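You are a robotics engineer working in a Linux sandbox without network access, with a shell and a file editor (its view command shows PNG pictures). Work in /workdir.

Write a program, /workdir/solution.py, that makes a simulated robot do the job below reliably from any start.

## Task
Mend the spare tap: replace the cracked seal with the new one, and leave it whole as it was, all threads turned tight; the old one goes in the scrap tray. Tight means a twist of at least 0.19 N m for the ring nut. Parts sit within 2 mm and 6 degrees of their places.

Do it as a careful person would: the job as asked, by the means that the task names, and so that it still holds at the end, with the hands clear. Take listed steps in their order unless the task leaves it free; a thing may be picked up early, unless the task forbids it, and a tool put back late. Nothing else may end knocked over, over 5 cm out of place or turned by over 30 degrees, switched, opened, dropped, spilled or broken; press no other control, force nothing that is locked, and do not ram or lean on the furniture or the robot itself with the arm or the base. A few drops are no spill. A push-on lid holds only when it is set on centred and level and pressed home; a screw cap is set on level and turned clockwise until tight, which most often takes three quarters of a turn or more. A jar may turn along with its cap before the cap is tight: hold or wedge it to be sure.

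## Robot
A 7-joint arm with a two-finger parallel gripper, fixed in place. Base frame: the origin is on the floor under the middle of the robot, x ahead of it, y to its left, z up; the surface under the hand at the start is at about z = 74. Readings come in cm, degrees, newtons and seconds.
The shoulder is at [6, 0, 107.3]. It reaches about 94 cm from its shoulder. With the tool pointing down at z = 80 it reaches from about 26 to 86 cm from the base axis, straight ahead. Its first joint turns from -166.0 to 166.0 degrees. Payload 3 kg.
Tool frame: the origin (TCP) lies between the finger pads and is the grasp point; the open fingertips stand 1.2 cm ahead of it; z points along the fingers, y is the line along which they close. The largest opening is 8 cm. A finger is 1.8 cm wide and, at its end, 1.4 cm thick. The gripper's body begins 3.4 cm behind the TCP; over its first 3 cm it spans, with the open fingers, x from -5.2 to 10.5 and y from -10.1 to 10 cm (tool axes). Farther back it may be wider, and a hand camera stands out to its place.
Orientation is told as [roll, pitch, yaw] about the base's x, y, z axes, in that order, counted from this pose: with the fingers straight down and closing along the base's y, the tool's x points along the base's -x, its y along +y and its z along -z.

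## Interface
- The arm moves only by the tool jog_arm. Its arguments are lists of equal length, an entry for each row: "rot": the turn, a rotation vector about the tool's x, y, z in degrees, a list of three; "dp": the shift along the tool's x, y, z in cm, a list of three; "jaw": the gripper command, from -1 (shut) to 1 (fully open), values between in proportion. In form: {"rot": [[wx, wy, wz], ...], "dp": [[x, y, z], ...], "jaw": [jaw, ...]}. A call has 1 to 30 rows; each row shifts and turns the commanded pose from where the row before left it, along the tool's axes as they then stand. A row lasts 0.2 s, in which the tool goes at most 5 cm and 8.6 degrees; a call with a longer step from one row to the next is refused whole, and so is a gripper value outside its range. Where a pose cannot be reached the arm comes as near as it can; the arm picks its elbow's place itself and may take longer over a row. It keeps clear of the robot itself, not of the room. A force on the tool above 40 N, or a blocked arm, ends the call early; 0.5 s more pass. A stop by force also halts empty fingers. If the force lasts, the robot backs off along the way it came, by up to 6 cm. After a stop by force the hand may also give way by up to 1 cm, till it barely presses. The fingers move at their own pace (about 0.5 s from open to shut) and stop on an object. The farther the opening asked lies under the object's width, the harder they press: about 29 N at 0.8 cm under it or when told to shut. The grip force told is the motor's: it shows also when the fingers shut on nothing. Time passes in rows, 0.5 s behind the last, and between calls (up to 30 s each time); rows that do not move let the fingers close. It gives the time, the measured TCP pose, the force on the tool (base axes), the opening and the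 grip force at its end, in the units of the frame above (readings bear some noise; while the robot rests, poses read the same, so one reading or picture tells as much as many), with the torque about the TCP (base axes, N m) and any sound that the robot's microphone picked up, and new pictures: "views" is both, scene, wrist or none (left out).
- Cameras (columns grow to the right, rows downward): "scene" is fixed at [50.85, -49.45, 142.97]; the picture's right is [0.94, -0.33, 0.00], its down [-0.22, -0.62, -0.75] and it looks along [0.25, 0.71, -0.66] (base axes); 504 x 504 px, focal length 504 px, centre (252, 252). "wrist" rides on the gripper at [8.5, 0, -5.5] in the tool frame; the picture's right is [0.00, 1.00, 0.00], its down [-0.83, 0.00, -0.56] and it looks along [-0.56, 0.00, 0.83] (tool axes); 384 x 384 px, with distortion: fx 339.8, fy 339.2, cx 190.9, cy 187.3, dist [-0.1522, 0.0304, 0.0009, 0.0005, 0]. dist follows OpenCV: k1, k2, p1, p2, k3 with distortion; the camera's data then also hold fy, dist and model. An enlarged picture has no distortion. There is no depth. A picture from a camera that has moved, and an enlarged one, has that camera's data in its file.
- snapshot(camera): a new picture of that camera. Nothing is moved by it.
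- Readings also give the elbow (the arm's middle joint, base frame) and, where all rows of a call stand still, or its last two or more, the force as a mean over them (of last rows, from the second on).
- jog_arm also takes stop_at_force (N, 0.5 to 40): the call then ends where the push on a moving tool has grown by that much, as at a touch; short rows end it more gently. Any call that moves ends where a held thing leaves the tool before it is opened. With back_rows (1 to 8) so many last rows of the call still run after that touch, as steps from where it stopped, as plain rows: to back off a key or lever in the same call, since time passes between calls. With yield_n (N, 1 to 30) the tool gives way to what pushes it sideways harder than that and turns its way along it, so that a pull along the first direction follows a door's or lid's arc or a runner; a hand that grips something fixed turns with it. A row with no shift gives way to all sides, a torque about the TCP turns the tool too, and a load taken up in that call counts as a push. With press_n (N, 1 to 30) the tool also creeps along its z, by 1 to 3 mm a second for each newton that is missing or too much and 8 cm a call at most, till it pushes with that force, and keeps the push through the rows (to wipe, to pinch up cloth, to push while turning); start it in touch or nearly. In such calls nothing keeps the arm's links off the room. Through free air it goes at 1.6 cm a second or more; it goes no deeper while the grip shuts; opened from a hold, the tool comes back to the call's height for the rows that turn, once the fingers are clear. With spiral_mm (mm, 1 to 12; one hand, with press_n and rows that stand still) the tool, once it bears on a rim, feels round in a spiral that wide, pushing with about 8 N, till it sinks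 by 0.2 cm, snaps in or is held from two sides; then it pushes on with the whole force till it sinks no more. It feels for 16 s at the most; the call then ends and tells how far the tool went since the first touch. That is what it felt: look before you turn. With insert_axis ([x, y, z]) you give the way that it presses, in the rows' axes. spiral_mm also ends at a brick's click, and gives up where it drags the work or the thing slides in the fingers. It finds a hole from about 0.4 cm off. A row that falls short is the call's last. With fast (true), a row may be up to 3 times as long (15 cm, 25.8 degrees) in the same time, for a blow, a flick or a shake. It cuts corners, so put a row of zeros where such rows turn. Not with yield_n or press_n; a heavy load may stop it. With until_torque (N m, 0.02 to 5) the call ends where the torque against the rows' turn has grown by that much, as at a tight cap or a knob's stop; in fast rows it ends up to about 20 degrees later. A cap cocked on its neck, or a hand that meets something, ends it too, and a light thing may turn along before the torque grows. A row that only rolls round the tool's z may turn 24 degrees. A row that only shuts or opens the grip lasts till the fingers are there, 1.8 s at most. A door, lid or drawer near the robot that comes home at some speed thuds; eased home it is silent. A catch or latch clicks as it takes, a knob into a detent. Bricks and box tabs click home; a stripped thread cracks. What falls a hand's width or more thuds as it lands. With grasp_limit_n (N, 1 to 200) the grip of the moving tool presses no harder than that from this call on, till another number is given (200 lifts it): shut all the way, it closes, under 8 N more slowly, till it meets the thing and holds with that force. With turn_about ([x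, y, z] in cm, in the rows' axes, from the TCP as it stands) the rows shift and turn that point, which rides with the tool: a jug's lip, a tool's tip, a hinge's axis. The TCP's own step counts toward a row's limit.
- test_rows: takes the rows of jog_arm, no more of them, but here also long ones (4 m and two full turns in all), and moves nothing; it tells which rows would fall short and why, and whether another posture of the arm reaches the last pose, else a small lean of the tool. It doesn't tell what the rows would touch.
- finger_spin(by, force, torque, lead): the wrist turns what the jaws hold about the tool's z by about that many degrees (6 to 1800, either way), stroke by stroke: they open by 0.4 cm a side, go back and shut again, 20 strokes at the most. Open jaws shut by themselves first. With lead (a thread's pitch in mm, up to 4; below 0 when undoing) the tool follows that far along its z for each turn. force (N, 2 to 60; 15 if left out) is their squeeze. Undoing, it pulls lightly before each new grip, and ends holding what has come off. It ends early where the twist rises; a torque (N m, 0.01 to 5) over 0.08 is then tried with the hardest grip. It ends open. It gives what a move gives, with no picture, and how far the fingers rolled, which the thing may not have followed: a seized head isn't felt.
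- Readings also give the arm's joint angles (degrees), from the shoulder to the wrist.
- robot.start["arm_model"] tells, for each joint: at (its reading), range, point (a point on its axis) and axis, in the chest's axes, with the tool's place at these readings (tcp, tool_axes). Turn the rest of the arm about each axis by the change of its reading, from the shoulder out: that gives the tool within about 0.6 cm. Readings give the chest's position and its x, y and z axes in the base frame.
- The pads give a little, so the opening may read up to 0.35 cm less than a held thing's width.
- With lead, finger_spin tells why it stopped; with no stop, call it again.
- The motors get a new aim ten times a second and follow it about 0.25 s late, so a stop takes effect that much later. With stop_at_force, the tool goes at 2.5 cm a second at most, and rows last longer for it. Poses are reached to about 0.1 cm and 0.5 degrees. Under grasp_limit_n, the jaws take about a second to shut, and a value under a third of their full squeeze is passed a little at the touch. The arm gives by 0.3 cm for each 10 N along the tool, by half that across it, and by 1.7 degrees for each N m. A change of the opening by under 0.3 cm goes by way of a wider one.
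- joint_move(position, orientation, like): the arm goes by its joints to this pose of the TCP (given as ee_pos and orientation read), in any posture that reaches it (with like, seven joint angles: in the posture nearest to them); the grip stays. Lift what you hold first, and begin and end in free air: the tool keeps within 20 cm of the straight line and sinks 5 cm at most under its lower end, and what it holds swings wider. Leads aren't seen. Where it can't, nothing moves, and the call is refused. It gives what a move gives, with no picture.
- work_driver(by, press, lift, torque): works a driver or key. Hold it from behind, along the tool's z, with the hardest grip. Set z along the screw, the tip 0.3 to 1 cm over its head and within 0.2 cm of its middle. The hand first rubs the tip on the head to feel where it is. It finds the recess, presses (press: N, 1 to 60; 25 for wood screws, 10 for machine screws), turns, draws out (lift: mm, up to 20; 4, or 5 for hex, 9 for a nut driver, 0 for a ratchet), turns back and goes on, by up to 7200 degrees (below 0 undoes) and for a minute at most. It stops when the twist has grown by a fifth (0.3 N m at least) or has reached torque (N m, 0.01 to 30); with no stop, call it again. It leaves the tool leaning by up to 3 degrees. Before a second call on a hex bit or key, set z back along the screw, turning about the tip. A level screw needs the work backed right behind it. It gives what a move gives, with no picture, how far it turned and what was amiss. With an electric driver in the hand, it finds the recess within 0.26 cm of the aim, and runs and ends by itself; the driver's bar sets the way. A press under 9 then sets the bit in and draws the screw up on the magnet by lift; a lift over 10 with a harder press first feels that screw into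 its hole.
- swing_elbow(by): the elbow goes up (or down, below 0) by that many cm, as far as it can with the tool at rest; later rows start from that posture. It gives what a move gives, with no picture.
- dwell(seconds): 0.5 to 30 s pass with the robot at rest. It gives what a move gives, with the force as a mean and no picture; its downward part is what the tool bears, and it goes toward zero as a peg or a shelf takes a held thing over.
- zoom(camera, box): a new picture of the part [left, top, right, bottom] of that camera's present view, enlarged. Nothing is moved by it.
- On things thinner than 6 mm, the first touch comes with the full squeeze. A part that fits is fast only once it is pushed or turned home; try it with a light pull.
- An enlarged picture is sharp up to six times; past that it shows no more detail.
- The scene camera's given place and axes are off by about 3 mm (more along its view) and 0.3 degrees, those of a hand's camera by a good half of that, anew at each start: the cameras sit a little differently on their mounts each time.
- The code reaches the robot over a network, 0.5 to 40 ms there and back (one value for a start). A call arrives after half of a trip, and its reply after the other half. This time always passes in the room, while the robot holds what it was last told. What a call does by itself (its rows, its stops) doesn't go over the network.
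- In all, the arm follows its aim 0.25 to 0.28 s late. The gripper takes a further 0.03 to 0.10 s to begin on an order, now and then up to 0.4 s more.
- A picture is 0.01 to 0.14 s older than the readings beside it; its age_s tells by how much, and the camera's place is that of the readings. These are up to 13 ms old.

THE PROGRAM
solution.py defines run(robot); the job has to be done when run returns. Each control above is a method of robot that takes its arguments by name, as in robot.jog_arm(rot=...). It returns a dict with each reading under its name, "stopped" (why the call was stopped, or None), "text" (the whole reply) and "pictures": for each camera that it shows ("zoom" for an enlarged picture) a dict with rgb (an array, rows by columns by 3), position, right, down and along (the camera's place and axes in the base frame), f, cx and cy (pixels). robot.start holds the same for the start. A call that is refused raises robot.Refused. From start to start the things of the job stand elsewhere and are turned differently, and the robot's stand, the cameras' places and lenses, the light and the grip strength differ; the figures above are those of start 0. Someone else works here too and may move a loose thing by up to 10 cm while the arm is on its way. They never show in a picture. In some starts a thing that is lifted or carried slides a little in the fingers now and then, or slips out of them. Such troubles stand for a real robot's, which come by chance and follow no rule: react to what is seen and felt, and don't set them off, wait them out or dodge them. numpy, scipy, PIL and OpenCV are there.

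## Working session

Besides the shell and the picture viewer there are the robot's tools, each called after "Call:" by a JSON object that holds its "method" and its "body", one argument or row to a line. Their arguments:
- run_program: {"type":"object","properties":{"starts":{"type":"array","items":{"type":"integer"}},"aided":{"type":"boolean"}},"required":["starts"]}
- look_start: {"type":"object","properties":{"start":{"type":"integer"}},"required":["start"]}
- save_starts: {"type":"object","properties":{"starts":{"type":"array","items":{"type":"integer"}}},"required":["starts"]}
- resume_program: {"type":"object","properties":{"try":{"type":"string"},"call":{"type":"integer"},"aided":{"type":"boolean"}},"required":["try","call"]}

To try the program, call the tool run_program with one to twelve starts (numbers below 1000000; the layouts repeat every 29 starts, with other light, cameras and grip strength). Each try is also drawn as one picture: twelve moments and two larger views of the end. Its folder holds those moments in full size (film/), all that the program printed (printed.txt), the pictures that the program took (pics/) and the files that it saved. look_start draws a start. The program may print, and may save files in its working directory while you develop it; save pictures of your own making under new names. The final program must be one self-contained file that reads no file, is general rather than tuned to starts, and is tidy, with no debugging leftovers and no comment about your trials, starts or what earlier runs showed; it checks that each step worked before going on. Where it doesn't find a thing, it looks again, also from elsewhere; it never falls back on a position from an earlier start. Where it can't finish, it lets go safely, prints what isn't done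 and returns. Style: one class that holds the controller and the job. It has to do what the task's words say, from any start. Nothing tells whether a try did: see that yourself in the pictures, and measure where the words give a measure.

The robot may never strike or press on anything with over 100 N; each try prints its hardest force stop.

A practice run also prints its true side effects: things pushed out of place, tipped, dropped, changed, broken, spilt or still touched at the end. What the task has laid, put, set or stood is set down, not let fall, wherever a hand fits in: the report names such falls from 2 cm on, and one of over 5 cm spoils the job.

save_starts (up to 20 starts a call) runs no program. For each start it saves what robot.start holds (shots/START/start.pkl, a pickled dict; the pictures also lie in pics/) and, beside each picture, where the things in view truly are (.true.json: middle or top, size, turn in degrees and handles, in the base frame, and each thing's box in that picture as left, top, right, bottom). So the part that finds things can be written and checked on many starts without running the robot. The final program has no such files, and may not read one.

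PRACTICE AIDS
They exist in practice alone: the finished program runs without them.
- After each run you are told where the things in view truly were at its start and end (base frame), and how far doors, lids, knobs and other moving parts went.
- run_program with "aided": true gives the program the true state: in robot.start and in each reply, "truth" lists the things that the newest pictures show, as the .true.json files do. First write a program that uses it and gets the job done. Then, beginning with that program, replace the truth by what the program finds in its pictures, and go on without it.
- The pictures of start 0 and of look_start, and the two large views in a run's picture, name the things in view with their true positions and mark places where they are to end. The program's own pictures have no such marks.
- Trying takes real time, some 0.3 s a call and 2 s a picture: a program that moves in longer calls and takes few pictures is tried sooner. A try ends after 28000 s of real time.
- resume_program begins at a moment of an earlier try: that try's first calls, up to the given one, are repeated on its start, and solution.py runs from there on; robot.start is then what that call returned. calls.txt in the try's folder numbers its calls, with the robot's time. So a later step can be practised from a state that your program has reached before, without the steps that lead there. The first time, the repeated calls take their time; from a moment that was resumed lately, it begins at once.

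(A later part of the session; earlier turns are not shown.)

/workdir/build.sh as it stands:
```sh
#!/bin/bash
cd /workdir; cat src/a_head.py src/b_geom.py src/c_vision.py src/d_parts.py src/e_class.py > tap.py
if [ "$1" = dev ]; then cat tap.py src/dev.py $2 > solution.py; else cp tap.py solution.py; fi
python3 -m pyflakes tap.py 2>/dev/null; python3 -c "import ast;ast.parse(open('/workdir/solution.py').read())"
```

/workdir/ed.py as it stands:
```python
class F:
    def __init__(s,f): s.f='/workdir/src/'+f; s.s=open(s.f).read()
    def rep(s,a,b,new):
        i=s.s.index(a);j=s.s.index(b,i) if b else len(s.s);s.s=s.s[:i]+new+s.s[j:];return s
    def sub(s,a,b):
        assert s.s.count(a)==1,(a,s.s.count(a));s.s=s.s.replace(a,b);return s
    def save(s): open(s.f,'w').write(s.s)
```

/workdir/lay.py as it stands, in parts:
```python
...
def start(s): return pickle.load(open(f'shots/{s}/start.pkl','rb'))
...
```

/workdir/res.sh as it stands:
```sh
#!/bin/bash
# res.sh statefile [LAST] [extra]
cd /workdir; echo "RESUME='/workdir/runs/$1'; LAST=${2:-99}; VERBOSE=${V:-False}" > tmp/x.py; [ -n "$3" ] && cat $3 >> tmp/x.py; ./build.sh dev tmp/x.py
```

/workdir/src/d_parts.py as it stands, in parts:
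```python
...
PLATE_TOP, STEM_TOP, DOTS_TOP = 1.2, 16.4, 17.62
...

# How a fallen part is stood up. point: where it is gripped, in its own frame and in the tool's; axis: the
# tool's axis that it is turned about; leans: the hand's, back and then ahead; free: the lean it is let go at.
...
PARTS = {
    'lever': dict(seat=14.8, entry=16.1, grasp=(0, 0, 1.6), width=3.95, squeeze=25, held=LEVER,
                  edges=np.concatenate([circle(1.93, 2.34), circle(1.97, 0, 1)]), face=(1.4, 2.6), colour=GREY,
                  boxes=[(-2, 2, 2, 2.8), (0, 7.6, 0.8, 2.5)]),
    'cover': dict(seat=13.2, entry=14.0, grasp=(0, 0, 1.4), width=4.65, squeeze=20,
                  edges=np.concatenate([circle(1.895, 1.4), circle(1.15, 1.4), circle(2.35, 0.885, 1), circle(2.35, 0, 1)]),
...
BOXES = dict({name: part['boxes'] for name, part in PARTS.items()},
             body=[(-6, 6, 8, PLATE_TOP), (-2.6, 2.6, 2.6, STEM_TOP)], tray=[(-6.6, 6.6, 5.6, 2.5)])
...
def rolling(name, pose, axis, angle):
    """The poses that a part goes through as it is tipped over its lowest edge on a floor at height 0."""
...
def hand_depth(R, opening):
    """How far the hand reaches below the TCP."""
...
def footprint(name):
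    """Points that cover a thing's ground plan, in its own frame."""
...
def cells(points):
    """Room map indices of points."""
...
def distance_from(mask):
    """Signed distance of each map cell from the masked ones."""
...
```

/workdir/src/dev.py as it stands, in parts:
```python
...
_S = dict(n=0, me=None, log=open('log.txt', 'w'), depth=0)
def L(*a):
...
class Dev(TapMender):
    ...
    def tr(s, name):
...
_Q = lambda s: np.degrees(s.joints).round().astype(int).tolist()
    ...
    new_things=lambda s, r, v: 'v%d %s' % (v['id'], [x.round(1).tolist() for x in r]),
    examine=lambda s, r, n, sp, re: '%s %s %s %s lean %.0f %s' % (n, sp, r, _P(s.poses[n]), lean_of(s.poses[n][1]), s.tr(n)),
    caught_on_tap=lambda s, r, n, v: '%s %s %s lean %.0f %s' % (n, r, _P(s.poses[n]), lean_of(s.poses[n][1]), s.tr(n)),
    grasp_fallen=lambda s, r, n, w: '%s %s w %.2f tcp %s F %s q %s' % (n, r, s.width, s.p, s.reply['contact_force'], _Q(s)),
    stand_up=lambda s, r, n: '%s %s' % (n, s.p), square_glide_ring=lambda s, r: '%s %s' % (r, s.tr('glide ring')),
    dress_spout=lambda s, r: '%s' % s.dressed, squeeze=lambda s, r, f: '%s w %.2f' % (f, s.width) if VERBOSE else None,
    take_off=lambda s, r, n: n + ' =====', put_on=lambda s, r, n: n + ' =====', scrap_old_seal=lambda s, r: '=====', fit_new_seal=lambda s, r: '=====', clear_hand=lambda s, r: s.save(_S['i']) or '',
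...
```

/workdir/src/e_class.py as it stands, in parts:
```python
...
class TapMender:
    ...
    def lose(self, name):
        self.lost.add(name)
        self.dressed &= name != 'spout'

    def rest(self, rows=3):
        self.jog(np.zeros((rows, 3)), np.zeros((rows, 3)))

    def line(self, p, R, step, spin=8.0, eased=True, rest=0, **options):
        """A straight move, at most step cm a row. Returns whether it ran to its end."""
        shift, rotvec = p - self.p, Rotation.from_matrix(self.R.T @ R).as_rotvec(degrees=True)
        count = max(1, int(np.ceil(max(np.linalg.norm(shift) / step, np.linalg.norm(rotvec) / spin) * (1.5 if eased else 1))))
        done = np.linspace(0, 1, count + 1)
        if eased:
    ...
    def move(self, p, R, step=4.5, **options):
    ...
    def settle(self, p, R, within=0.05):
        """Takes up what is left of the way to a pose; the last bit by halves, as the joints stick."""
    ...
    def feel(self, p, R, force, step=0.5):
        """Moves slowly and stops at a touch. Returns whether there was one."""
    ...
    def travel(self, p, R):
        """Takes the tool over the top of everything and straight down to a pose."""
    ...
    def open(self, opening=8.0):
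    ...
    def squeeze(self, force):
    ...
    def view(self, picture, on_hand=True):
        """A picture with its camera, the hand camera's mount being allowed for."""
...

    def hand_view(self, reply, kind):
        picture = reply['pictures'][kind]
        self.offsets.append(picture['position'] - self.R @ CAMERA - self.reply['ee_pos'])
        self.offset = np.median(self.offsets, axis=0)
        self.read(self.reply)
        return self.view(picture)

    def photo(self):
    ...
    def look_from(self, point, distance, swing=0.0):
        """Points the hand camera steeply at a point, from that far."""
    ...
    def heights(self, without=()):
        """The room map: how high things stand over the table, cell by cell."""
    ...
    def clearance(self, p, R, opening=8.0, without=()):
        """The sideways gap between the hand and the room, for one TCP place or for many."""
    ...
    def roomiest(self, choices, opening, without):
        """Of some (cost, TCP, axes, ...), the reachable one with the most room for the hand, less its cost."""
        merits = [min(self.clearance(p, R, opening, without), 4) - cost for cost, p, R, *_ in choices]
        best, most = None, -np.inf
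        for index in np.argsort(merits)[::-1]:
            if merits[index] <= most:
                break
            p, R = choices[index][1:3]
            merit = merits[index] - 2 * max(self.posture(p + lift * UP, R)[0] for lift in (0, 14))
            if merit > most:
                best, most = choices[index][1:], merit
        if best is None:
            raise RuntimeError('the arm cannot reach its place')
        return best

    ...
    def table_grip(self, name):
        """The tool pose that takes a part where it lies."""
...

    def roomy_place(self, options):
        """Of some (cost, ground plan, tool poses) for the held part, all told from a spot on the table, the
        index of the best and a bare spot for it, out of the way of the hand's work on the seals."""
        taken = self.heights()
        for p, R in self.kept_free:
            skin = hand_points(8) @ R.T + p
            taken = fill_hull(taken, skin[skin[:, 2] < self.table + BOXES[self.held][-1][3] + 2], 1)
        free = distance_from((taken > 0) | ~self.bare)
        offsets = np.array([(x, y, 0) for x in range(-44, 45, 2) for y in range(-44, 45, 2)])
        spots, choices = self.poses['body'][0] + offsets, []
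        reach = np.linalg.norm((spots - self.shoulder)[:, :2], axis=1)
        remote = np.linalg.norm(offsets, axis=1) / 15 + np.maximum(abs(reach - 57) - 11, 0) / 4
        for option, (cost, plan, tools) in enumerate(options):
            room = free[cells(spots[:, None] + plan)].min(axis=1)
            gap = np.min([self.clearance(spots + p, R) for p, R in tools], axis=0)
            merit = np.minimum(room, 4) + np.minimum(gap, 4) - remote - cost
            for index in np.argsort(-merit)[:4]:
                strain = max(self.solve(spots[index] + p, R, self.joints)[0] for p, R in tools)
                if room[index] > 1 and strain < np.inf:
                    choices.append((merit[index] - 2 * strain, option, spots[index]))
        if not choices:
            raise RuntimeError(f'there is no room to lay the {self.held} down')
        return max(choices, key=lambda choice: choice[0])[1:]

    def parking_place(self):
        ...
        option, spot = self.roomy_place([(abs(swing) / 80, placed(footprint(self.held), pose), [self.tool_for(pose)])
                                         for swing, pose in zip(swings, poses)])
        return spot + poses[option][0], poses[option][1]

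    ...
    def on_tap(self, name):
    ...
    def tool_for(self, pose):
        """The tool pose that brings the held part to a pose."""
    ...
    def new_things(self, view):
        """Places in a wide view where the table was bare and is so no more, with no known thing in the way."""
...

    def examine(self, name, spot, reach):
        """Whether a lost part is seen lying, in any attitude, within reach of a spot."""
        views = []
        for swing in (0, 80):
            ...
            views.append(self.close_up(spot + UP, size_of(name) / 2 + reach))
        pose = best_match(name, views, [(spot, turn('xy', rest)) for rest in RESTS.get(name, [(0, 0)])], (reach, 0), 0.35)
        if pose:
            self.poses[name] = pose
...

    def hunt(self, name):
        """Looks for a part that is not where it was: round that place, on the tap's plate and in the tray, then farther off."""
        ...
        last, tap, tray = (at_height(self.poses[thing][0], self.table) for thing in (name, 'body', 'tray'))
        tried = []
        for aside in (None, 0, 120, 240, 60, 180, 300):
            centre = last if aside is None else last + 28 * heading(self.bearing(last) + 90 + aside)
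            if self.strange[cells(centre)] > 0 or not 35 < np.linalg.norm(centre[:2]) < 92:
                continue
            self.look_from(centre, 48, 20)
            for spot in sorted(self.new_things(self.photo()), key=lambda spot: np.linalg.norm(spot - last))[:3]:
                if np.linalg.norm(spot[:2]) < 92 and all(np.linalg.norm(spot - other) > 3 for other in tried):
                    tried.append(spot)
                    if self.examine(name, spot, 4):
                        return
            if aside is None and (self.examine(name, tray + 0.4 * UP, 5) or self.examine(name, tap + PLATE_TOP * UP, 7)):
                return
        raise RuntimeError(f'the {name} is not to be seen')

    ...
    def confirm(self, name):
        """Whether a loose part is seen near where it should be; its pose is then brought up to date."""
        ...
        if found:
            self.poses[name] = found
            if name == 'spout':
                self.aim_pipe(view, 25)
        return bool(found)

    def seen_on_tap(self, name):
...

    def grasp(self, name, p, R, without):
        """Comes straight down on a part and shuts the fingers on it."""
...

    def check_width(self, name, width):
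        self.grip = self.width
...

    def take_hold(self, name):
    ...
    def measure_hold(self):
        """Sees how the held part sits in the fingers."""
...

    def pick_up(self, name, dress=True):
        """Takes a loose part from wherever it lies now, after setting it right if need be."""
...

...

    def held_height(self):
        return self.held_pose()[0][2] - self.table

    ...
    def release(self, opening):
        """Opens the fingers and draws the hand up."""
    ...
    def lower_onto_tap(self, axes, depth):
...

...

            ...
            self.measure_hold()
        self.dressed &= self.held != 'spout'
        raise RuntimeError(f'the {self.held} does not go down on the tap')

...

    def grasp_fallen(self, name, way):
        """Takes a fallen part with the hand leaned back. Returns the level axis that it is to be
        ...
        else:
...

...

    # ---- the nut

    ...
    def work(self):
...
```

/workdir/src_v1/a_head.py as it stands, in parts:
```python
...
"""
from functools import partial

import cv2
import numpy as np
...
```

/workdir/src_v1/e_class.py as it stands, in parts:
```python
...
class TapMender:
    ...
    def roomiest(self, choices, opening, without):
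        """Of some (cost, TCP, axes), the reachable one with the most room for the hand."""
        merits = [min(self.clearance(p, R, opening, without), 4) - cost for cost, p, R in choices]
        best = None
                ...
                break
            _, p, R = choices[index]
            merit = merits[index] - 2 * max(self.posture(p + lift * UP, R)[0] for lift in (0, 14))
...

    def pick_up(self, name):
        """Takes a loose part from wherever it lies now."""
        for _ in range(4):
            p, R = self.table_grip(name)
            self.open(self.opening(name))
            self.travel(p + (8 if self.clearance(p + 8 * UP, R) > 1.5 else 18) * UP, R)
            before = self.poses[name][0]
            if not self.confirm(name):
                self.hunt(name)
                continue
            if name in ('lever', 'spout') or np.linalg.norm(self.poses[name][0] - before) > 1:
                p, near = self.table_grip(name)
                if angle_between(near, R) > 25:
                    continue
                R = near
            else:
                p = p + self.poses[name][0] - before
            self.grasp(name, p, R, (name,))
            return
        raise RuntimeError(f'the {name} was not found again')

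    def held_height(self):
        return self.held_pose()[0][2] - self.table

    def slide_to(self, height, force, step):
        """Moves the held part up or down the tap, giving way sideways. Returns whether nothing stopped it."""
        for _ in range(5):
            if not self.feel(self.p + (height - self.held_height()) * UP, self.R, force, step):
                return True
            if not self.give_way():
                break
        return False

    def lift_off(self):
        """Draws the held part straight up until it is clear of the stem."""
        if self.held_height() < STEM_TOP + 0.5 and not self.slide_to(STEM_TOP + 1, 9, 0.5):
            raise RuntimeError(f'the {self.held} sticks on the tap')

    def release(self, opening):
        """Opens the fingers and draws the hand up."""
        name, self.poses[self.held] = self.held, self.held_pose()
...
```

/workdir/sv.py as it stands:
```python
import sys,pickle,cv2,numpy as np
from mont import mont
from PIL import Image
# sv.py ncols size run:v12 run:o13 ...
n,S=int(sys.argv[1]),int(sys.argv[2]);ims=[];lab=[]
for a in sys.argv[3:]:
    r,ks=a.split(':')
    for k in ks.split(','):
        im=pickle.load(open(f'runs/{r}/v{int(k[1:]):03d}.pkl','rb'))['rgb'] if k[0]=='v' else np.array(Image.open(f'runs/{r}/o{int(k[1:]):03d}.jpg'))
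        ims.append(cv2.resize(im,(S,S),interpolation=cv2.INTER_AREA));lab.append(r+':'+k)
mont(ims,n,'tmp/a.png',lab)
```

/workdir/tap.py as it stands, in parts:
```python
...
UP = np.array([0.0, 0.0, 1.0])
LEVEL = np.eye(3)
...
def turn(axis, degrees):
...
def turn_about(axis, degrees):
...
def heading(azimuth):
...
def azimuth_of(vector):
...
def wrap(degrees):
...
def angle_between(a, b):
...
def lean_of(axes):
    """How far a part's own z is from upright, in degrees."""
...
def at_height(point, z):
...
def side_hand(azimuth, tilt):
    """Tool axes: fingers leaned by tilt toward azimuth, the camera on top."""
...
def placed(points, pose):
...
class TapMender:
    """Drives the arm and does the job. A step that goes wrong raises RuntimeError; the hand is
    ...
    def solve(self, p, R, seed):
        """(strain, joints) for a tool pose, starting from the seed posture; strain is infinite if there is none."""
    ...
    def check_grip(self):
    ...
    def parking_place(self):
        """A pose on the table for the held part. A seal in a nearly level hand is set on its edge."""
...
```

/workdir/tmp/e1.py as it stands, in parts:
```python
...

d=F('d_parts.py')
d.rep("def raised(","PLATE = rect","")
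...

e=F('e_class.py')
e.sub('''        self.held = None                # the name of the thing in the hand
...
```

```bash
cd /workdir && PYTHONPATH=. python3 - <<'E'
from ed import F
F('d_parts.py').rep("# How a fallen part is stood up.", "GREY =", '''# How a part that lies upside down is turned over: the height of the point that is gripped, that point in
# the tool frame, and how far the hand leans, first back and then ahead.
TURNING = {'lever': (1.2, (0, 0, 0.3), 30, 75), 'cover': (0.45, (0.3, 0, 0.65), 33, 58), 'nut': (0.85, (0.3, 0, 0.65), 33, 58)}

# Places by which a part can be moved however it lies: the middle, the part's axis that runs through it, the width.
HOLDS = {'lever': [((0, 0, 1.3), 2, 3.95), ((5, 0, 2), 0, 1.6)],
         'spout': [((5, 0, 3.25), 0, 1.87), ((10, 0, 4.5), 0, 1.87), ((0, 0, 3), 2, 4.9)]}

''').save()
f=F('e_class.py')
f.sub('''    def roomy_place(self, options):
        """Of some (cost, ground plan, tool poses) for the held part, all told from a spot on the table, the
        index of the best and a bare spot for it, out of the way of the hand's work on the seals."""
        taken = self.heights()
''','''    def roomy_place(self, options, all_round=False):
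        """Of some (cost, ground plan, tool poses) for the held part, all told from a spot on the table, the
        index of the best and a bare spot for it, out of the way of the hand's work on the seals.
        With all_round, the hand should be able to come to the spot turned any way."""
        taken = self.heights()
        openness = all_round * np.minimum(distance_from(taken > 5), 14)
''').sub("merit = np.minimum(room, 4) + np.minimum(gap, 4) - remote - cost", "merit = np.minimum(room, 4) + np.minimum(gap, 4) + openness[cells(spots)] - remote - cost")
f.sub("""                                         for swing, pose in zip(swings, poses)])
""","""                                         for swing, pose in zip(swings, poses)], self.held == 'spout' and not self.dressed)
""")
f.sub('''    def examine(self, name, spot, reach):
        """Whether a lost part is seen lying, in any attitude, within reach of a spot."""''','''    def examine(self, name, spot, reach, least):
        """Whether a lost part is seen lying, in any attitude, within reach of a spot."""''').sub("(reach, 0), 0.35)\n        if pose:", "(reach, 0), least)\n        if pose:")
f.sub("if self.examine(name, spot, 4):", "if self.examine(name, spot, 4, 0.35):").sub("(self.examine(name, tray + 0.4 * UP, 5) or self.examine(name, tap + PLATE_TOP * UP, 7))", "any(self.examine(name, spot, 6, 0.42) for spot in (tray + 0.4 * UP, tap + PLATE_TOP * UP))")
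f.rep("    def grasp(self, name, p, R, without):", "    def check_width", '''    def come_down(self, name, p, R, without):
        """Brings the fingers straight down round a part."""
        gap = 1.5 if self.clearance(p, R, self.width, without) > 1.5 else 18
        self.move(p + min(self.p[2] - p[2], gap + BOXES[name][0][3]) * UP, R)
        self.settle(at_height(p, self.p[2]), R, 0.15)
        if self.feel(p, R, 8) and self.p[2] > p[2] + 0.2:
            raise RuntimeError(f'the hand met something on its way down to the {name}')
        self.settle(p, R, 0.06)

    def grasp(self, name, p, R, without):
        self.open(8 if self.on_tap(name) and 'seal' in name else self.opening(name))
        self.come_down(name, p, R, without)
        self.squeeze(PARTS[name]['squeeze'])
        self.take_hold(name)

''')
f.rep("    def pick_up(self, name, dress=True):", "    def held_height", '''    def pick_up(self, name):
        """Takes a loose part from wherever it lies now, after setting it right if need be."""
        hunted = False
        for _ in range(10):
            if name in self.lost:
                self.hunt(name)
                hunted = True
            elif lean_of(self.poses[name][1]) > 135:
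                self.turn_over(name)
            elif lean_of(self.poses[name][1]) > 45:
                self.topple(name)
            elif name == 'spout' and not self.dressed:
                self.dress_spout()
            else:
                self.reach_for(name, hunted)
            if self.held:
                return
        raise RuntimeError(f'the {name} could not be picked up')

    def approach(self, name, p, R, opening):
        """Hovers over a grip on a loose part and returns True; but if the hand has no room there,
        the part is moved aside instead."""
        if self.clearance(p, R, opening, (name,)) < 0:
            self.move_aside(name)
            return False
        self.open(opening)
        self.travel(p + (8 if self.clearance(p + 8 * UP, R) > 1.5 else 18) * UP, R)
        return True

    def reach_for(self, name, hunted):
        """Looks at an upright part from over its grip and takes it if it is there. One just found
        by a hunt may lie too askew to be known from that one view."""
        p, R = self.table_grip(name)
        before = self.poses[name][0]
        if not self.approach(name, p, R, self.opening(name)):
            return
        if not self.confirm(name) and not hunted:
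            self.lose(name)
        elif np.linalg.norm(self.poses[name][0] - before) < 1:
            p, R = self.table_grip(name) if name in ('lever', 'spout') else (p + self.poses[name][0] - before, R)
            self.grasp(name, p, R, (name,))

''')
f.rep("    def grasp_fallen(", "    # ---- the nut", '''    def seize(self, name, p, R):
        """Takes a part in whatever attitude it lies. It counts as lost until it is seen again."""
        self.come_down(name, p, R, (name,))
        self.lose(name)
        self.squeeze(25)
        if self.width < 0.4:
            raise RuntimeError(f'the fingers shut on nothing instead of on the {name}')
        origin, axes = self.poses[name]
        self.held, self.grip, self.in_hand = name, self.width, (self.R.T @ (origin - self.p), self.R.T @ axes)

    def lay_out(self, poses, path):
        """Carries the held part to an open place, takes the tool along a path there and lets go. The
        path, and the poses that the part goes through, are told from that place and may be turned."""
        name, plan = self.held, np.concatenate([placed(footprint(self.held), pose) for pose in poses])
        spins = [turn('z', swing) for swing in range(-180, 180, 30)]
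        option, spot = self.roomy_place([(angle_between(spin, LEVEL) / 120, plan @ spin.T,
                                          [(spin @ p, spin @ R) for p, R in (path[0], path[-1])]) for spin in spins], True)
        (p, R), *onward = [(spot + spins[option] @ p, spins[option] @ R) for p, R in path]
        self.travel(p + 3 * UP, R)
        self.feel(p, R, 3, 0.2)
        self.squeeze(3)
        for p, R in onward:
            self.move(p, R, 1.0, spin=4)
        self.poses[name] = at_height(spot, self.table), LEVEL
        self.open(min(8.0, self.width + 2))
        self.move(self.p - 4 * self.R[:, 2], self.R, 1.0)

    def move_aside(self, name):
        """Moves a part out of a cramped place, by any grip that there is room for."""
        origin, axes = self.poses[name]
        first, choices = azimuth_of(axes[:, 0 if abs(axes[2, 2]) > 0.7 else 2]), []
        for point, along, width in HOLDS.get(name, [((0, 0, 0.7), 2, PARTS[name]['width'])]):
            grips = []
            for R in (side_hand(first + swing, tilt) for swing in range(0, 360, 30) for tilt in (0, 25, 45)):
                if abs(R[:, 1] @ axes[:, along]) < 0.3 and (name not in HOLDS or abs(R[:, 1] @ axes[:, 0]) < 0.7):
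                    p = placed(point, (origin, axes))
                    p = at_height(p, max(p[2], self.table + 0.2 + hand_depth(R, 8)))
                    grips.append((1 + R[2, 2], p, R, width + 1.6))
            choices += grips
        p, R, opening = self.roomiest(choices, None, (name,))
        if self.clearance(p, R, opening, (name,)) < 0:
            raise RuntimeError(f'the {name} lies where the hand cannot get at it')
        self.open(opening)
        self.travel(p + 18 * UP, R)
        self.seize(name, p, R)
        pose = rolling(name, (np.zeros(3), axes), UP, 0)[0]
        p, R = self.tool_for(pose)
        self.lay_out([pose], [(at_height(p, max(p[2] - 0.8, hand_depth(R, opening))), R)])

    def turn_over(self, name):
        """Rights a part that lies upside down: as far as it can by the hand's own lean, and the rest
        by tipping it over its edge on the table while it pivots between the pads."""
        (origin, axes), (height, pivot, back, ahead) = self.poses[name], TURNING[name]
        bearings = [azimuth_of(axes[:, 0])] if name == 'lever' else self.bearing(origin) + np.arange(-120, 121, 30)
        choices = []
        for R in (hand(bearing, back) for bearing in bearings):
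            p = origin + height * axes[:, 2] - R @ pivot
            choices.append((0, p - R[:, 2] * max(0, self.table + 0.2 + hand_depth(R, 8) - p[2]), R))
        p, R = self.roomiest(choices, self.opening(name), (name,))
        if not self.approach(name, p, R, self.opening(name)):
            return
        self.seize(name, p, R)
        axis, pivot = R[:, 1], placed(height * UP, self.in_hand) * (1, 0, 1)
        poses = rolling(name, (np.zeros(3), turn_about(axis, back + ahead) @ axes), axis, 150 - back - ahead)
        path = []
        for pose, lean in zip(poses, np.linspace(ahead, 45, len(poses))):
            R = turn_about(axis, back + lean) @ self.R
            p = placed(height * UP, pose) - R @ pivot
            path.append((at_height(p, max(p[2] - 0.15, hand_depth(R, self.width) + 0.2)), R))
        self.lay_out([poses[0], poses[-1]], path)

    def topple(self, name):
        """Tips a part that lies on its side onto its base, by pressing lightly on its top and dragging that along."""
        (origin, axes), (_, _, radius, length) = self.poses[name], BOXES[name][0]
        forth = heading(azimuth_of(-axes[:, 2]))
        top = origin + (0.9 - 0.42 * length) * forth + (radius + 1.2) * UP
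        p, R = self.roomiest([(0, top, hand(azimuth_of(side * forth))) for side in (-1, 1)], 0, (name,))
        sweep = placed(footprint(name), (origin + radius * forth, turn_about(np.cross(UP, forth), 90) @ axes))
        if self.heights((name,))[cells(sweep)].any() or self.clearance(p + 2 * radius * forth, R, 0, (name,)) < 0:
            self.move_aside(name)
        elif self.approach(name, p, R, 0):
            self.lose(name)
            if self.feel(p - UP, R, 2, 0.3):
                self.line(self.p + 1.8 * radius * forth, R, 0.16, eased=False, press_n=3)
            self.move(self.p + 6 * UP, R, 2.2)

    def dress_spout(self):
        """Sees to it that the glide ring lies squarely on the spout, which stands on the table. The fingers
        shut round its top from several sides: that centres the ring, and tells by its width whether it is there."""
        origin, axes = self.poses['spout']
        p, azimuth = origin + 5.1 * UP, azimuth_of(axes[:, 0])
        azimuth += 180 * (abs(wrap(azimuth - self.bearing(origin) - 45)) > 90)
        turns, widths = [hand(azimuth + swing) for swing in (45, -45, 0, 45, -45)], []
        if min(self.clearance(p, R, without=('spout',)) for R in turns[:3]) < 0 or lean_of(axes) > 3 or origin[2] > self.table + 0.3:
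            self.move_aside('spout')
            return
        self.open()
        self.travel(p + 8 * UP, turns[0])
        self.come_down('spout', p, turns[0], ('spout',))
        for R in turns:
            self.move(p, R)
            self.squeeze(15)
            widths.append(self.width)
            self.open()
        self.move(p + 8 * UP, self.R, 2.2)
        self.dressed = np.median(widths) > PARTS['glide ring']['width'] - 0.1
        if not self.dressed:
            self.fetch_glide_ring()

    def fetch_glide_ring(self):
        """Finds the glide ring, which has come off the spout, and lays it on again."""
        top = self.poses['spout'][0] + 5 * UP
        self.poses['glide ring'] = self.fall
        self.lose('glide ring')
        self.pick_up('glide ring')
        pose = top, turn('z', self.bearing(top) + 45)
        p, R = self.tool_for(pose)
        self.travel(p + 3 * UP, R)
        self.measure_hold()
        p, R = self.tool_for(pose)
        self.settle(p + UP, R)
        if not self.feel(p - 0.6 * UP, R, 3, 0.15):
            raise RuntimeError('the spout is not felt under the glide ring')
        self.lose(self.release(7))

''')
f.sub('''        self.poses['glide ring'] = self.fall
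        self.lose('glide ring')
''','''        self.lose('glide ring')
''').sub('''        self.lost.add(name)
        self.dressed &= name != 'spout'
''','''        self.lost.add(name)
        if name == 'spout':
            self.undress()

    def undress(self):
        """Notes that the glide ring may have left the spout, and where."""
        if self.dressed:
            self.poses['glide ring'] = self.poses['spout']
            self.lost.add('glide ring')
        self.dressed = False
''').sub('''            self.poses[name] = found
            self.dressed &= name != 'spout'
            return True
''','''            self.poses[name] = found
            if name == 'spout':
                self.undress()
            return True
''').sub('''        self.dressed &= self.held != 'spout'
''','''        if self.held == 'spout':
            self.undress()
''')
f.save()
E
grep -n "dressed\|undress" src/e_class.py
```

```text
24:        self.dressed = True             # whether the glide ring is known to lie squarely on the spout
100:            self.undress()
102:    def undress(self):
104:        if self.dressed:
107:        self.dressed = False
370:                                         for swing, pose in zip(swings, poses)], self.held == 'spout' and not self.dressed)
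638:                    self.dressed = True
652:                self.undress()
726:            elif name == 'spout' and not self.dressed:
787:            doubt = 2 if self.held == 'spout' and not self.dressed else 0.8
824:            self.undress()
944:        self.dressed = np.median(widths) > PARTS['glide ring']['width'] - 0.1
945:        if not self.dressed:
1167:        return abs(origin[2] - place[2]) < 0.45 and (name != 'spout' or self.dressed)
```

```bash
cd /workdir && PYTHONPATH=. python3 - <<'E'
from ed import F
F('d_parts.py').sub("[((5, 0, 3.25), 0, 1.87), ((10, 0, 4.5), 0, 1.87), ((0, 0, 3), 2, 4.9)]", "[((5.5, 0, 3.4), 0, 1.87), ((9, 0, 4.2), 0, 1.87), ((0, 0, 4.1), 2, 4.9)]").save()
f=F('e_class.py')
f.rep("        if name == 'spout':\n            self.undress()\n\n    def undress", "    def rest(", "        self.dressed &= name != 'spout'\n\n")
f.sub("""            if name == 'spout':
                self.undress()
""","""            self.dressed &= name != 'spout'
""").sub("""        if self.held == 'spout':
            self.undress()
""","""        self.dressed &= self.held != 'spout'
""").sub("""        self.lose('glide ring')
        self.pick_up""","""        self.poses['glide ring'] = self.poses['spout']
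        self.lose('glide ring')
        self.pick_up""")
f.sub("Of some (cost, TCP, axes, ...), the reachable one with the most room for the hand, less its cost.", "Of some (cost, TCP, axes), the reachable tool pose with the most room for the hand.").sub("for cost, p, R, *_ in choices]", "for cost, p, R in choices]").sub("p, R = choices[index][1:3]", "_, p, R = choices[index]").sub("best, most = choices[index][1:], merit", "best, most = (p, R), merit")
f.rep("        first, choices = azimuth_of(axes[:, 0 if", "        if self.clearance(p, R, opening, (name,)) < 0:\n            raise", '''        first, grips = azimuth_of(axes[:, 0 if abs(axes[2, 2]) > 0.7 else 2]), []
        hands = [side_hand(first + swing, tilt) for swing in range(0, 360, 30) for tilt in (0, 22, 44)]
        for point, along, width in HOLDS.get(name, [((0, 0, 0.7), 2, PARTS[name]['width'])]):
            p = placed(point, (origin, axes))
            choices = [(5 + 5 * R[2, 2], at_height(p, max(p[2], self.table + 0.2 + hand_depth(R, width + 1.6))), R) for R in hands
                       if abs(R[:, 1] @ axes[:, along]) < 0.3 and (name not in HOLDS or abs(R[:, 1] @ axes[:, 0]) < 0.7)]
            if choices:
                grips.append((*self.roomiest(choices, width + 1.6, (name,)), width + 1.6))
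        p, R, opening = max(grips, key=lambda grip: min(self.clearance(*grip, (name,)), 1.5))
''')
f.rep("        tried = []\n", "            if self.strange[cells(centre)]", '''        tried = []
        for centre in [last] + [tap + 25 * heading(self.bearing(tap) + aside) for aside in (180, 120, 240, 60, 300)]:
''').rep("            if self.strange[cells(centre)]", "        raise RuntimeError(f'the {name} is not to be seen')", '''            self.look_from(centre, 48, 20)
            for spot in sorted(self.new_things(self.photo()), key=lambda spot: np.linalg.norm(spot - last))[:3]:
                if np.linalg.norm(spot[:2]) < 92 and all(np.linalg.norm(spot - other) > 3 for other in tried):
                    tried.append(spot)
                    if self.examine(name, spot, 4, 0.35):
                        return
            if centre is last and any(self.examine(name, spot, 6, 0.42) for spot in (tray + 0.4 * UP, tap + PLATE_TOP * UP)):
                return
''').sub("""        tried = []
        for centre in [last] + [tap + 25 * heading(self.bearing(tap) + aside) for aside in (180, 120, 240, 60, 300)]:
""","""        around, tried = [tap + 25 * heading(self.bearing(tap) + aside) for aside in (180, 120, 240, 60, 300)], []
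        for centre in [last] + [place for place in around if self.strange[cells(place)] < 15]:
""")
f.save()
F('dev.py').rep("    grasp_fallen=lambda", "    dress_spout=lambda", """    seize=lambda s, r, n, p, R: '%s w %.2f tcp %s F %s q %s' % (n, s.width, s.p, s.reply['contact_force'], _Q(s)),
    turn_over=lambda s, r, n: n, topple=lambda s, r, n: n, move_aside=lambda s, r, n: n, lay_out=lambda s, r, *a: '%s' % s.p, fetch_glide_ring=lambda s, r: '',
""").sub("examine=lambda s, r, n, sp, re:", "examine=lambda s, r, n, sp, *a:").sub("'%s' % s.dressed", "'%s %s' % (s.dressed, s.tr('glide ring'))").save()
E
./build.sh; ls runs/030_start{27,7,28,12}/st*; grep -n "glide" runs/030_start12/log.txt | head -3
```

```text
runs/030_start12/st00_0.pkl
runs/030_start12/st01_33.pkl
runs/030_start12/st02_101.pkl
runs/030_start12/st02_33.pkl
runs/030_start12/st02_53.pkl
runs/030_start12/st03_160.pkl
runs/030_start12/st03_178.pkl
runs/030_start12/st04_211.pkl
runs/030_start12/st04_260.pkl
runs/030_start12/st05_1156.pkl
runs/030_start12/st05_298.pkl
runs/030_start12/st05_320.pkl
runs/030_start12/st05_605.pkl
runs/030_start12/st05_884.pkl
runs/030_start27/st00_0.pkl
runs/030_start27/st01_33.pkl
runs/030_start27/st02_205.pkl
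runs/030_start27/st02_33.pkl
runs/030_start27/st02_345.pkl
runs/030_start27/st02_355.pkl
runs/030_start27/st02_53.pkl
runs/030_start28/st00_0.pkl
runs/030_start28/st01_33.pkl
runs/030_start28/st02_103.pkl
runs/030_start28/st02_33.pkl
runs/030_start28/st02_52.pkl
runs/030_start28/st02_75.pkl
runs/030_start28/st02_89.pkl
runs/030_start7/st00_0.pkl
runs/030_start7/st01_34.pkl
runs/030_start7/st02_102.pkl
runs/030_start7/st02_34.pkl
runs/030_start7/st02_56.pkl
runs/030_start7/st02_78.pkl
runs/030_start7/st02_90.pkl
```

```bash
cd /workdir && ./build.sh && wc -l tap.py && grep -n "def topple\|def move_aside\|def turn_over\|def dress_spout\|def fetch_glide_ring\|def undress" src/e_class.py && ./res.sh 030_start27/st02_53.pkl 2
```

```text
1730 tap.py
853:    def move_aside(self, name):
874:    def turn_over(self, name):
896:    def topple(self, name):
911:    def dress_spout(self):
934:    def fetch_glide_ring(self):
```

Call:
{"method": "resume_program", "body": {
  "try": "030_start27",
  "call": 53,
  "aided": true
}}

```text
start 27: the program ran to its end; ended at 140 s after 31 calls; force stops 0; side effects: none; picture: runs/031_start27/film.png
truly, at the start (base frame, cm): tap body middle [69.0, 18.7, 82.2], turned -91.0 degrees; new seal middle [57.0, 20.0, 74.5], turned -116.0 degrees; tap spout middle [62.8, 18.8, 82.7], turned -91.0 degrees; glide ring middle [69.0, 18.7, 85.0], turned -91.0 degrees; cover ring middle [69.0, 18.7, 87.9], turned -91.0 degrees; tap lever middle [66.3, 18.8, 90.0], turned -91.0 degrees; ring nut middle [69.0, 18.7, 86.4], turned -91.0 degrees; cracked seal middle [69.0, 18.7, 79.0], turned -91.0 degrees; scrap top [58.8, -0.9, 74.4], turned -59.0 degrees; scrap tray middle [58.8, -0.9, 75.2], turned -59.0 degrees
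truly, at the end (base frame, cm): tap body middle [69.0, 18.7, 82.2], turned -91.0 degrees; new seal middle [57.0, 20.0, 74.5], turned -116.0 degrees; tap spout middle [62.8, 18.8, 82.7], turned -91.0 degrees; glide ring middle [69.0, 18.7, 85.0], turned -91.0 degrees; cover ring middle [69.0, 18.7, 87.9], turned -91.0 degrees; tap lever middle [60.4, 37.6, 75.4], turned -110.0 degrees; ring nut middle [69.0, 18.7, 86.4], turned -91.0 degrees; cracked seal middle [69.0, 18.7, 79.0], turned -91.0 degrees; scrap top [58.8, -0.9, 74.4], turned -59.0 degrees; scrap tray middle [58.8, -0.9, 75.2], turned -59.0 degrees
The tap is whole again with its new seal, and the old seal lies in the tray.
```

```bash
cd /workdir && grep -v -e ' fit o' runs/031_start27/log.txt | cut -c1-190
```

```text
  92.8    new_things v1 [[56.2, 35.3, 74.0], [90.3, 55.5, 74.0]] 
  99.2     match lever [2, 3] 0.56/0 0.41/180 0.25/90 0.29/90 o002
  99.2    examine lever [56.22 35.29 73.98] True [58.63 34.84 73.98] az 159.9 lean 0 TRUE [56.1, 35.7, 75.4] yaw -110.0 tilt 0 [74.0, 76.8] [9.8s]
  99.2   hunt lever [58.63 34.84 73.98] az 159.9 TRUE [56.1, 35.7, 75.4] yaw -110.0 tilt 0 [74.0, 76.8] [10.3s]
 115.4   confirm lever True [58.68 34.86 73.98] az 160.3 TRUE [56.1, 35.7, 75.4] yaw -110.0 tilt 0 [74.0, 76.8] 
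 120.7   grasp lever err [-0.02 -0.01  0.04] F [-0.4, 0.7, 0.4] [-0.02  0.    1.64] pitch 0.0 w 3.94 q [35, 42, -1, 107, 2, 31, 52] clear 4.5 
 120.7   parking_place ('[63.07 36.8  73.98] az 160.3', 'clear 4.7') 
 127.5   measure_hold lever {} [-0.02 -0.03  1.64] pitch 0.1 w 3.94 -> [63.08 36.78 80.08] TRUE [60.5, 37.6, 81.5] yaw -110.0 tilt 0 [80.1, 82.9] 
 132.5   STOP [63.02 36.77 75.61] [-0.9, 0.3, 0.0] [-0.02, -0.01, -0.01] 3.94 stopped in row 8: the force on the tool changed by as much as was aske
 135.3   release lever [63.03 36.74 73.97] 
 135.3   confirm lever True [63.01 36.78 73.98] az 160.1 TRUE [60.4, 37.6, 75.4] yaw -110.0 tilt 0 [74.0, 76.8] 
 135.3  take_off lever ===== 
 139.6  clear_hand  
```

```bash
cd /workdir && cat > tmp/lay3.py <<'E'
_done = set()
_park = TapMender.park
def _lay(s):
    name = s.held
    if name in _done or name not in WHICH or name in s.lost: return _park(s)
    _done.add(name); mode = WHICH[name]
    rng = np.random.default_rng(int(s.robot.start['pictures']['scene']['rgb'].sum()) + len(_done))
    spot, axes = s.parking_place()
    if mode == 'side':
        az = azimuth_of(s.R[:, 0])
        best = []
        for sg in (-1, 1):
            for sw in range(0, 360, 30):
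                R = turn('z', sw) @ turn_about(heading(az), sg * 68) @ s.R
                for sp in (spot, spot + 6 * heading(s.bearing(spot) - 90), spot + 6 * heading(s.bearing(spot) + 180)):
                    p = at_height(sp, s.table + hand_depth(R, 8) + 0.3)
                    best.append((min(s.clearance(p, R), 4) - 2 * s.solve(p, R, s.joints)[0] - abs(wrap(sw)) / 100, len(best), p, R))
        _, _, p, R = max(best)
        s.travel(p + 1.5 * UP, turn_about(heading(azimuth_of(R[:, 0])), 0) @ hand(azimuth_of(-R[:, 0]), -16 * (name == 'spout')))
        s.move(p + 0.5 * UP, R, spin=4); s.feel(p, R, 3)
        s.open(s.width + 3)
    elif mode in ('flip', 'edge'):
        _park(s)
        o, a = s.poses[name]
        s.poses[name] = o + BOXES[name][0][3] * UP, a @ turn('x', 180)
        if mode == 'edge':
            global rolling
            r0 = rolling; rolling = lambda n, p, ax, an: r0(n, p, ax, 0)
        TapMender.turn_over(s, name)
        if mode == 'edge': rolling = r0
        s.lose(name); L('LAID', name, mode); raise RuntimeError('laid')
    elif mode == 'cramped':
        free = distance_from((s.heights() > 0) | ~s.bare); best = []
        for k in range(400):
            sp = s.poses['body'][0] + rng.uniform(8, 16) * heading(rng.uniform(0, 360)); ax = turn('z', rng.uniform(0, 360))
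            if free[cells(placed(footprint(name), (sp, ax)))].min() > 0.4:
                p, R = s.tool_for((sp, ax))
                c = s.clearance(p, R, s.width + 0.6)
                if 0.3 < c and s.solve(p, R, s.joints)[0] < 1: best.append((c, k, p, R))
        c, _, p, R = min(best)
        s.travel(p + 18 * UP, R); s.move(p + UP, R); s.feel(p - UP, R, 3, 0.15)
        s.open(s.width + 0.6)
        s.strange = s.strange
    s.held = name; s.grip = 99; L('LAID', name, mode)
    s.check_grip()
Dev.park = _lay
E
(echo "LAST=5; WHICH={'lever':'side','cover':'flip','nut':'edge','spout':'side'}"; cat tmp/lay3.py) > tmp/x.py; ./build.sh dev tmp/x.py
```

```text
(no output)
```

Call:
{"method": "run_program", "body": {
  "starts": [27,10],
  "aided": true
}}

```text
start 27: the program ran to its end; ended at 124 s after 80 calls; force stops 0; side effects: none; picture: runs/032_start27/film.png
truly, at the start (base frame, cm): tap body middle [69.0, 18.7, 82.2], turned -91.0 degrees; new seal middle [57.0, 20.0, 74.5], turned -116.0 degrees; tap spout middle [62.8, 18.8, 82.7], turned -91.0 degrees; glide ring middle [69.0, 18.7, 85.0], turned -91.0 degrees; cover ring middle [69.0, 18.7, 87.9], turned -91.0 degrees; tap lever middle [66.3, 18.8, 90.0], turned -91.0 degrees; ring nut middle [69.0, 18.7, 86.4], turned -91.0 degrees; cracked seal middle [69.0, 18.7, 79.0], turned -91.0 degrees; scrap top [58.8, -0.9, 74.4], turned -59.0 degrees; scrap tray middle [58.8, -0.9, 75.2], turned -59.0 degrees
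truly, at the end (base frame, cm): tap body middle [69.0, 18.7, 82.2], turned -91.0 degrees; new seal middle [57.0, 20.0, 74.5], turned -116.0 degrees; tap spout middle [62.8, 18.8, 82.7], turned -91.0 degrees; glide ring middle [69.0, 18.7, 85.0], turned -91.0 degrees; cover ring middle [69.0, 18.7, 87.9], turned -91.0 degrees; tap lever middle [66.2, 26.7, 76.3], turned 59.0 degrees; ring nut middle [69.0, 18.7, 86.4], turned -91.0 degrees; cracked seal middle [69.0, 18.7, 79.0], turned -91.0 degrees; scrap top [58.8, -0.9, 74.4], turned -59.0 degrees; leaflet middle [93.2, 4.6, 87.3], turned -77.0 degrees; scrap tray middle [58.8, -0.9, 75.2], turned -59.0 degrees
Trying to take off the lever: the lever left the fingers
Trying to take off the lever: the lever lies where the hand cannot get at it
Trying to take off the lever: the lever lies where the hand cannot get at it
Trying to take off the lever: the lever lies where the hand cannot get at it
Not done: take off the lever; take off the cover; take off the nut; take off the spout

start 10: the program ran to its end; ended at 123 s after 79 calls; force stops 0; side effects: none; picture: runs/032_start10/film.png
truly, at the start (base frame, cm): tap body middle [71.8, 10.5, 82.2], turned -61.0 degrees; new seal middle [55.6, -10.6, 74.5], turned 96.0 degrees; tap spout middle [66.3, 7.5, 82.7], turned -61.0 degrees; glide ring middle [71.7, 10.5, 85.0], turned -61.0 degrees; cover ring middle [71.8, 10.5, 87.9], turned -61.0 degrees; tap lever middle [69.3, 9.2, 90.0], turned -61.0 degrees; ring nut middle [71.8, 10.5, 86.4], turned -61.0 degrees; cracked seal middle [71.8, 10.5, 79.0], turned -61.0 degrees; scrap top [69.6, -13.0, 74.4], turned 15.0 degrees
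truly, at the end (base frame, cm): tap body middle [71.8, 10.5, 82.2], turned -61.0 degrees; new seal middle [55.6, -10.6, 74.5], turned 96.0 degrees; tap spout middle [66.3, 7.5, 82.7], turned -61.0 degrees; glide ring middle [71.7, 10.5, 85.0], turned -61.0 degrees; cover ring middle [71.8, 10.5, 87.9], turned -61.0 degrees; tap lever middle [63.2, 17.6, 75.5], turned -142.0 degrees; ring nut middle [71.8, 10.5, 86.4], turned -61.0 degrees; cracked seal middle [71.8, 10.5, 79.0], turned -61.0 degrees; scrap top [69.6, -13.0, 74.4], turned 15.0 degrees; leaflet middle [96.3, 8.6, 87.3], turned -79.0 degrees; scrap tray middle [69.6, -13.0, 75.2], turned 15.0 degrees
Trying to take off the lever: the lever left the fingers
Trying to take off the lever: the lever lies where the hand cannot get at it
Trying to take off the lever: the lever lies where the hand cannot get at it
Trying to take off the lever: the lever lies where the hand cannot get at it
Not done: take off the lever; take off the cover; take off the nut; take off the spout
```

```bash
cd /workdir; cat > rl.sh <<'E'
#!/bin/bash
# rl.sh run from [n] : recovery log
awk -v a=$2 '$1>=a' runs/$1/log.txt | grep -v -e ' fit o' -e '!! take_off' -e '!! put_on' -e clear_hand -e inspect_tap -e turn_nut -e parking_place -e release -e measure_hold -e ' hunt ' -e 'changed by as much' -e seen_on_tap -e give_way -e nut_is -e ' grasp ' | sed -E 's/  +/ /g; s/\[[0-9.]+s\]//' | cut -c1-175 | head -n ${3:-60}
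E
chmod +x rl.sh; ./rl.sh 032_start27 60 70
```

```text
 83.0 LAID lever side
 96.7 new_things v20 [[67.2, 30.2, 74.0], [101.5, 34.2, 74.0]] 
 103.3 match lever [21, 22] 0.25/0 0.25/180 0.44/90 0.27/90 o007
 103.3 examine lever [67.25 30.25 73.96] True [68.38 28.73 75.88] az -111.8 lean 90 TRUE [66.2, 26.7, 76.3] yaw 59.0 tilt 89 [73.7, 78.9] 
 103.3 !! move_aside RuntimeError('the lever lies where the hand cannot get at it')
 103.3 !! topple RuntimeError('the lever lies where the hand cannot get at it')
 117.6 !! move_aside RuntimeError('the lever lies where the hand cannot get at it')
 117.6 !! topple RuntimeError('the lever lies where the hand cannot get at it')
 120.9 !! move_aside RuntimeError('the lever lies where the hand cannot get at it')
 120.9 !! topple RuntimeError('the lever lies where the hand cannot get at it')
```

```bash
cd /workdir && ./rl.sh 032_start10 60 5; python3 sv.py 3 400 032_start27:v20,o6,o7 032_start10:v20,o6,o7
```

```text
 82.8 LAID lever side
 98.3 new_things v20 [[62.8, 18.5, 74.0], [100.8, 34.4, 74.0]] 
 104.7 match lever [21, 22] 0.25/0 0.27/180 0.54/90 0.26/90 o007
 104.7 examine lever [62.81 18.49 74.01] True [66.1 17.72 75.93] az -150.0 lean 90 TRUE [63.2, 17.6, 75.5] yaw -142.0 tilt 89 [72.8, 78.3] 
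 104.7 !! move_aside RuntimeError('the lever lies where the hand cannot get at it')
```

View /workdir/tmp/a.png

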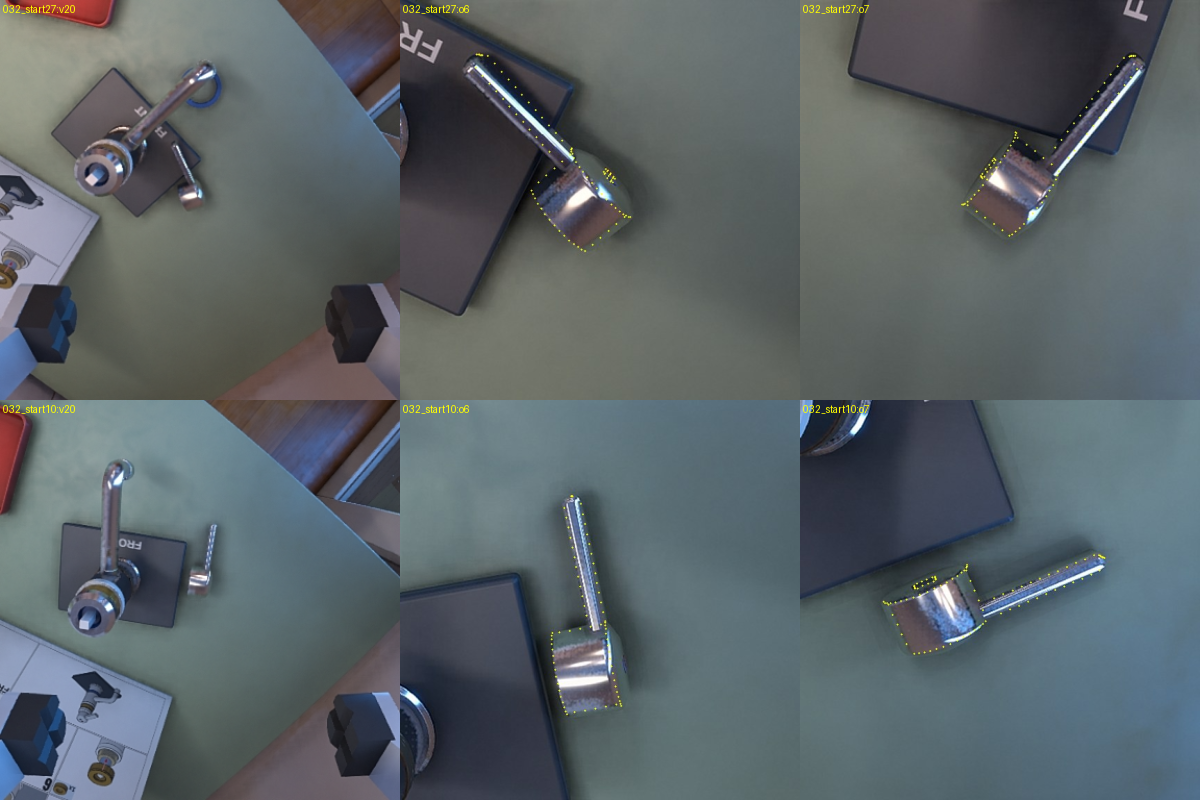

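```bash
cd /workdir && PYTHONPATH=. python3 - <<'E'
from ed import F
F('d_parts.py').rep("# Places by which a part", "GREY =", '''# Places by which a part can be pinched however it lies: the middle, the opening, and by how
# many degrees the fingers may be turned from square to its handle or pipe.
HOLDS = {'lever': [((0, 0, 1.3), 6.3, 50), ((5, 0, 2), 3.2, 10), ((5, 0, 2), 6, 50)],
         'spout': [((5.5, 0, 3.4), 3.5, 10), ((9, 0, 4.2), 3.5, 10), ((6.5, 0, 3.6), 6.5, 50), ((0, 0, 4.1), 7, 50)]}

''').save()
F('e_class.py').rep("        origin, axes = self.poses[name]\n        first, grips", "        p, R, opening = max(grips", '''        (origin, axes), grips = self.poses[name], []
        for point, opening, skew in HOLDS.get(name, [((0, 0, 0.7), 6.7, 90)]):
            p, choices = placed(point, (origin, axes)), []
            for swing, tilt, lift in product(np.arange(0, 360, 22.5), (0, 22, 44), (0, 0.9)):
                R = side_hand(azimuth_of(axes[:, 0]) + swing, tilt)
                if abs(wrap(2 * swing)) <= 2 * skew:
                    choices.append((tilt / 30 + lift, at_height(p, max(p[2] + lift, self.table + 0.2 + hand_depth(R, opening))), R))
            grips.append((*self.roomiest(choices, opening, (name,)), opening))
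''').save()
F('a_head.py').sub("from functools import partial\n", "from functools import partial\nfrom itertools import product\n").save()
F('dev.py').sub("    def hand_view(", "    def work(s):\n        try: super().work()\n        finally: s.save(_S['i'] + 1)\n    def hand_view(").save()
E
(echo "LAST=5; WHICH={'lever':'side','cover':'flip','nut':'edge','spout':'side'}"; cat tmp/lay3.py) > tmp/x.py; ./build.sh dev tmp/x.py
```

```text
(no output)
```

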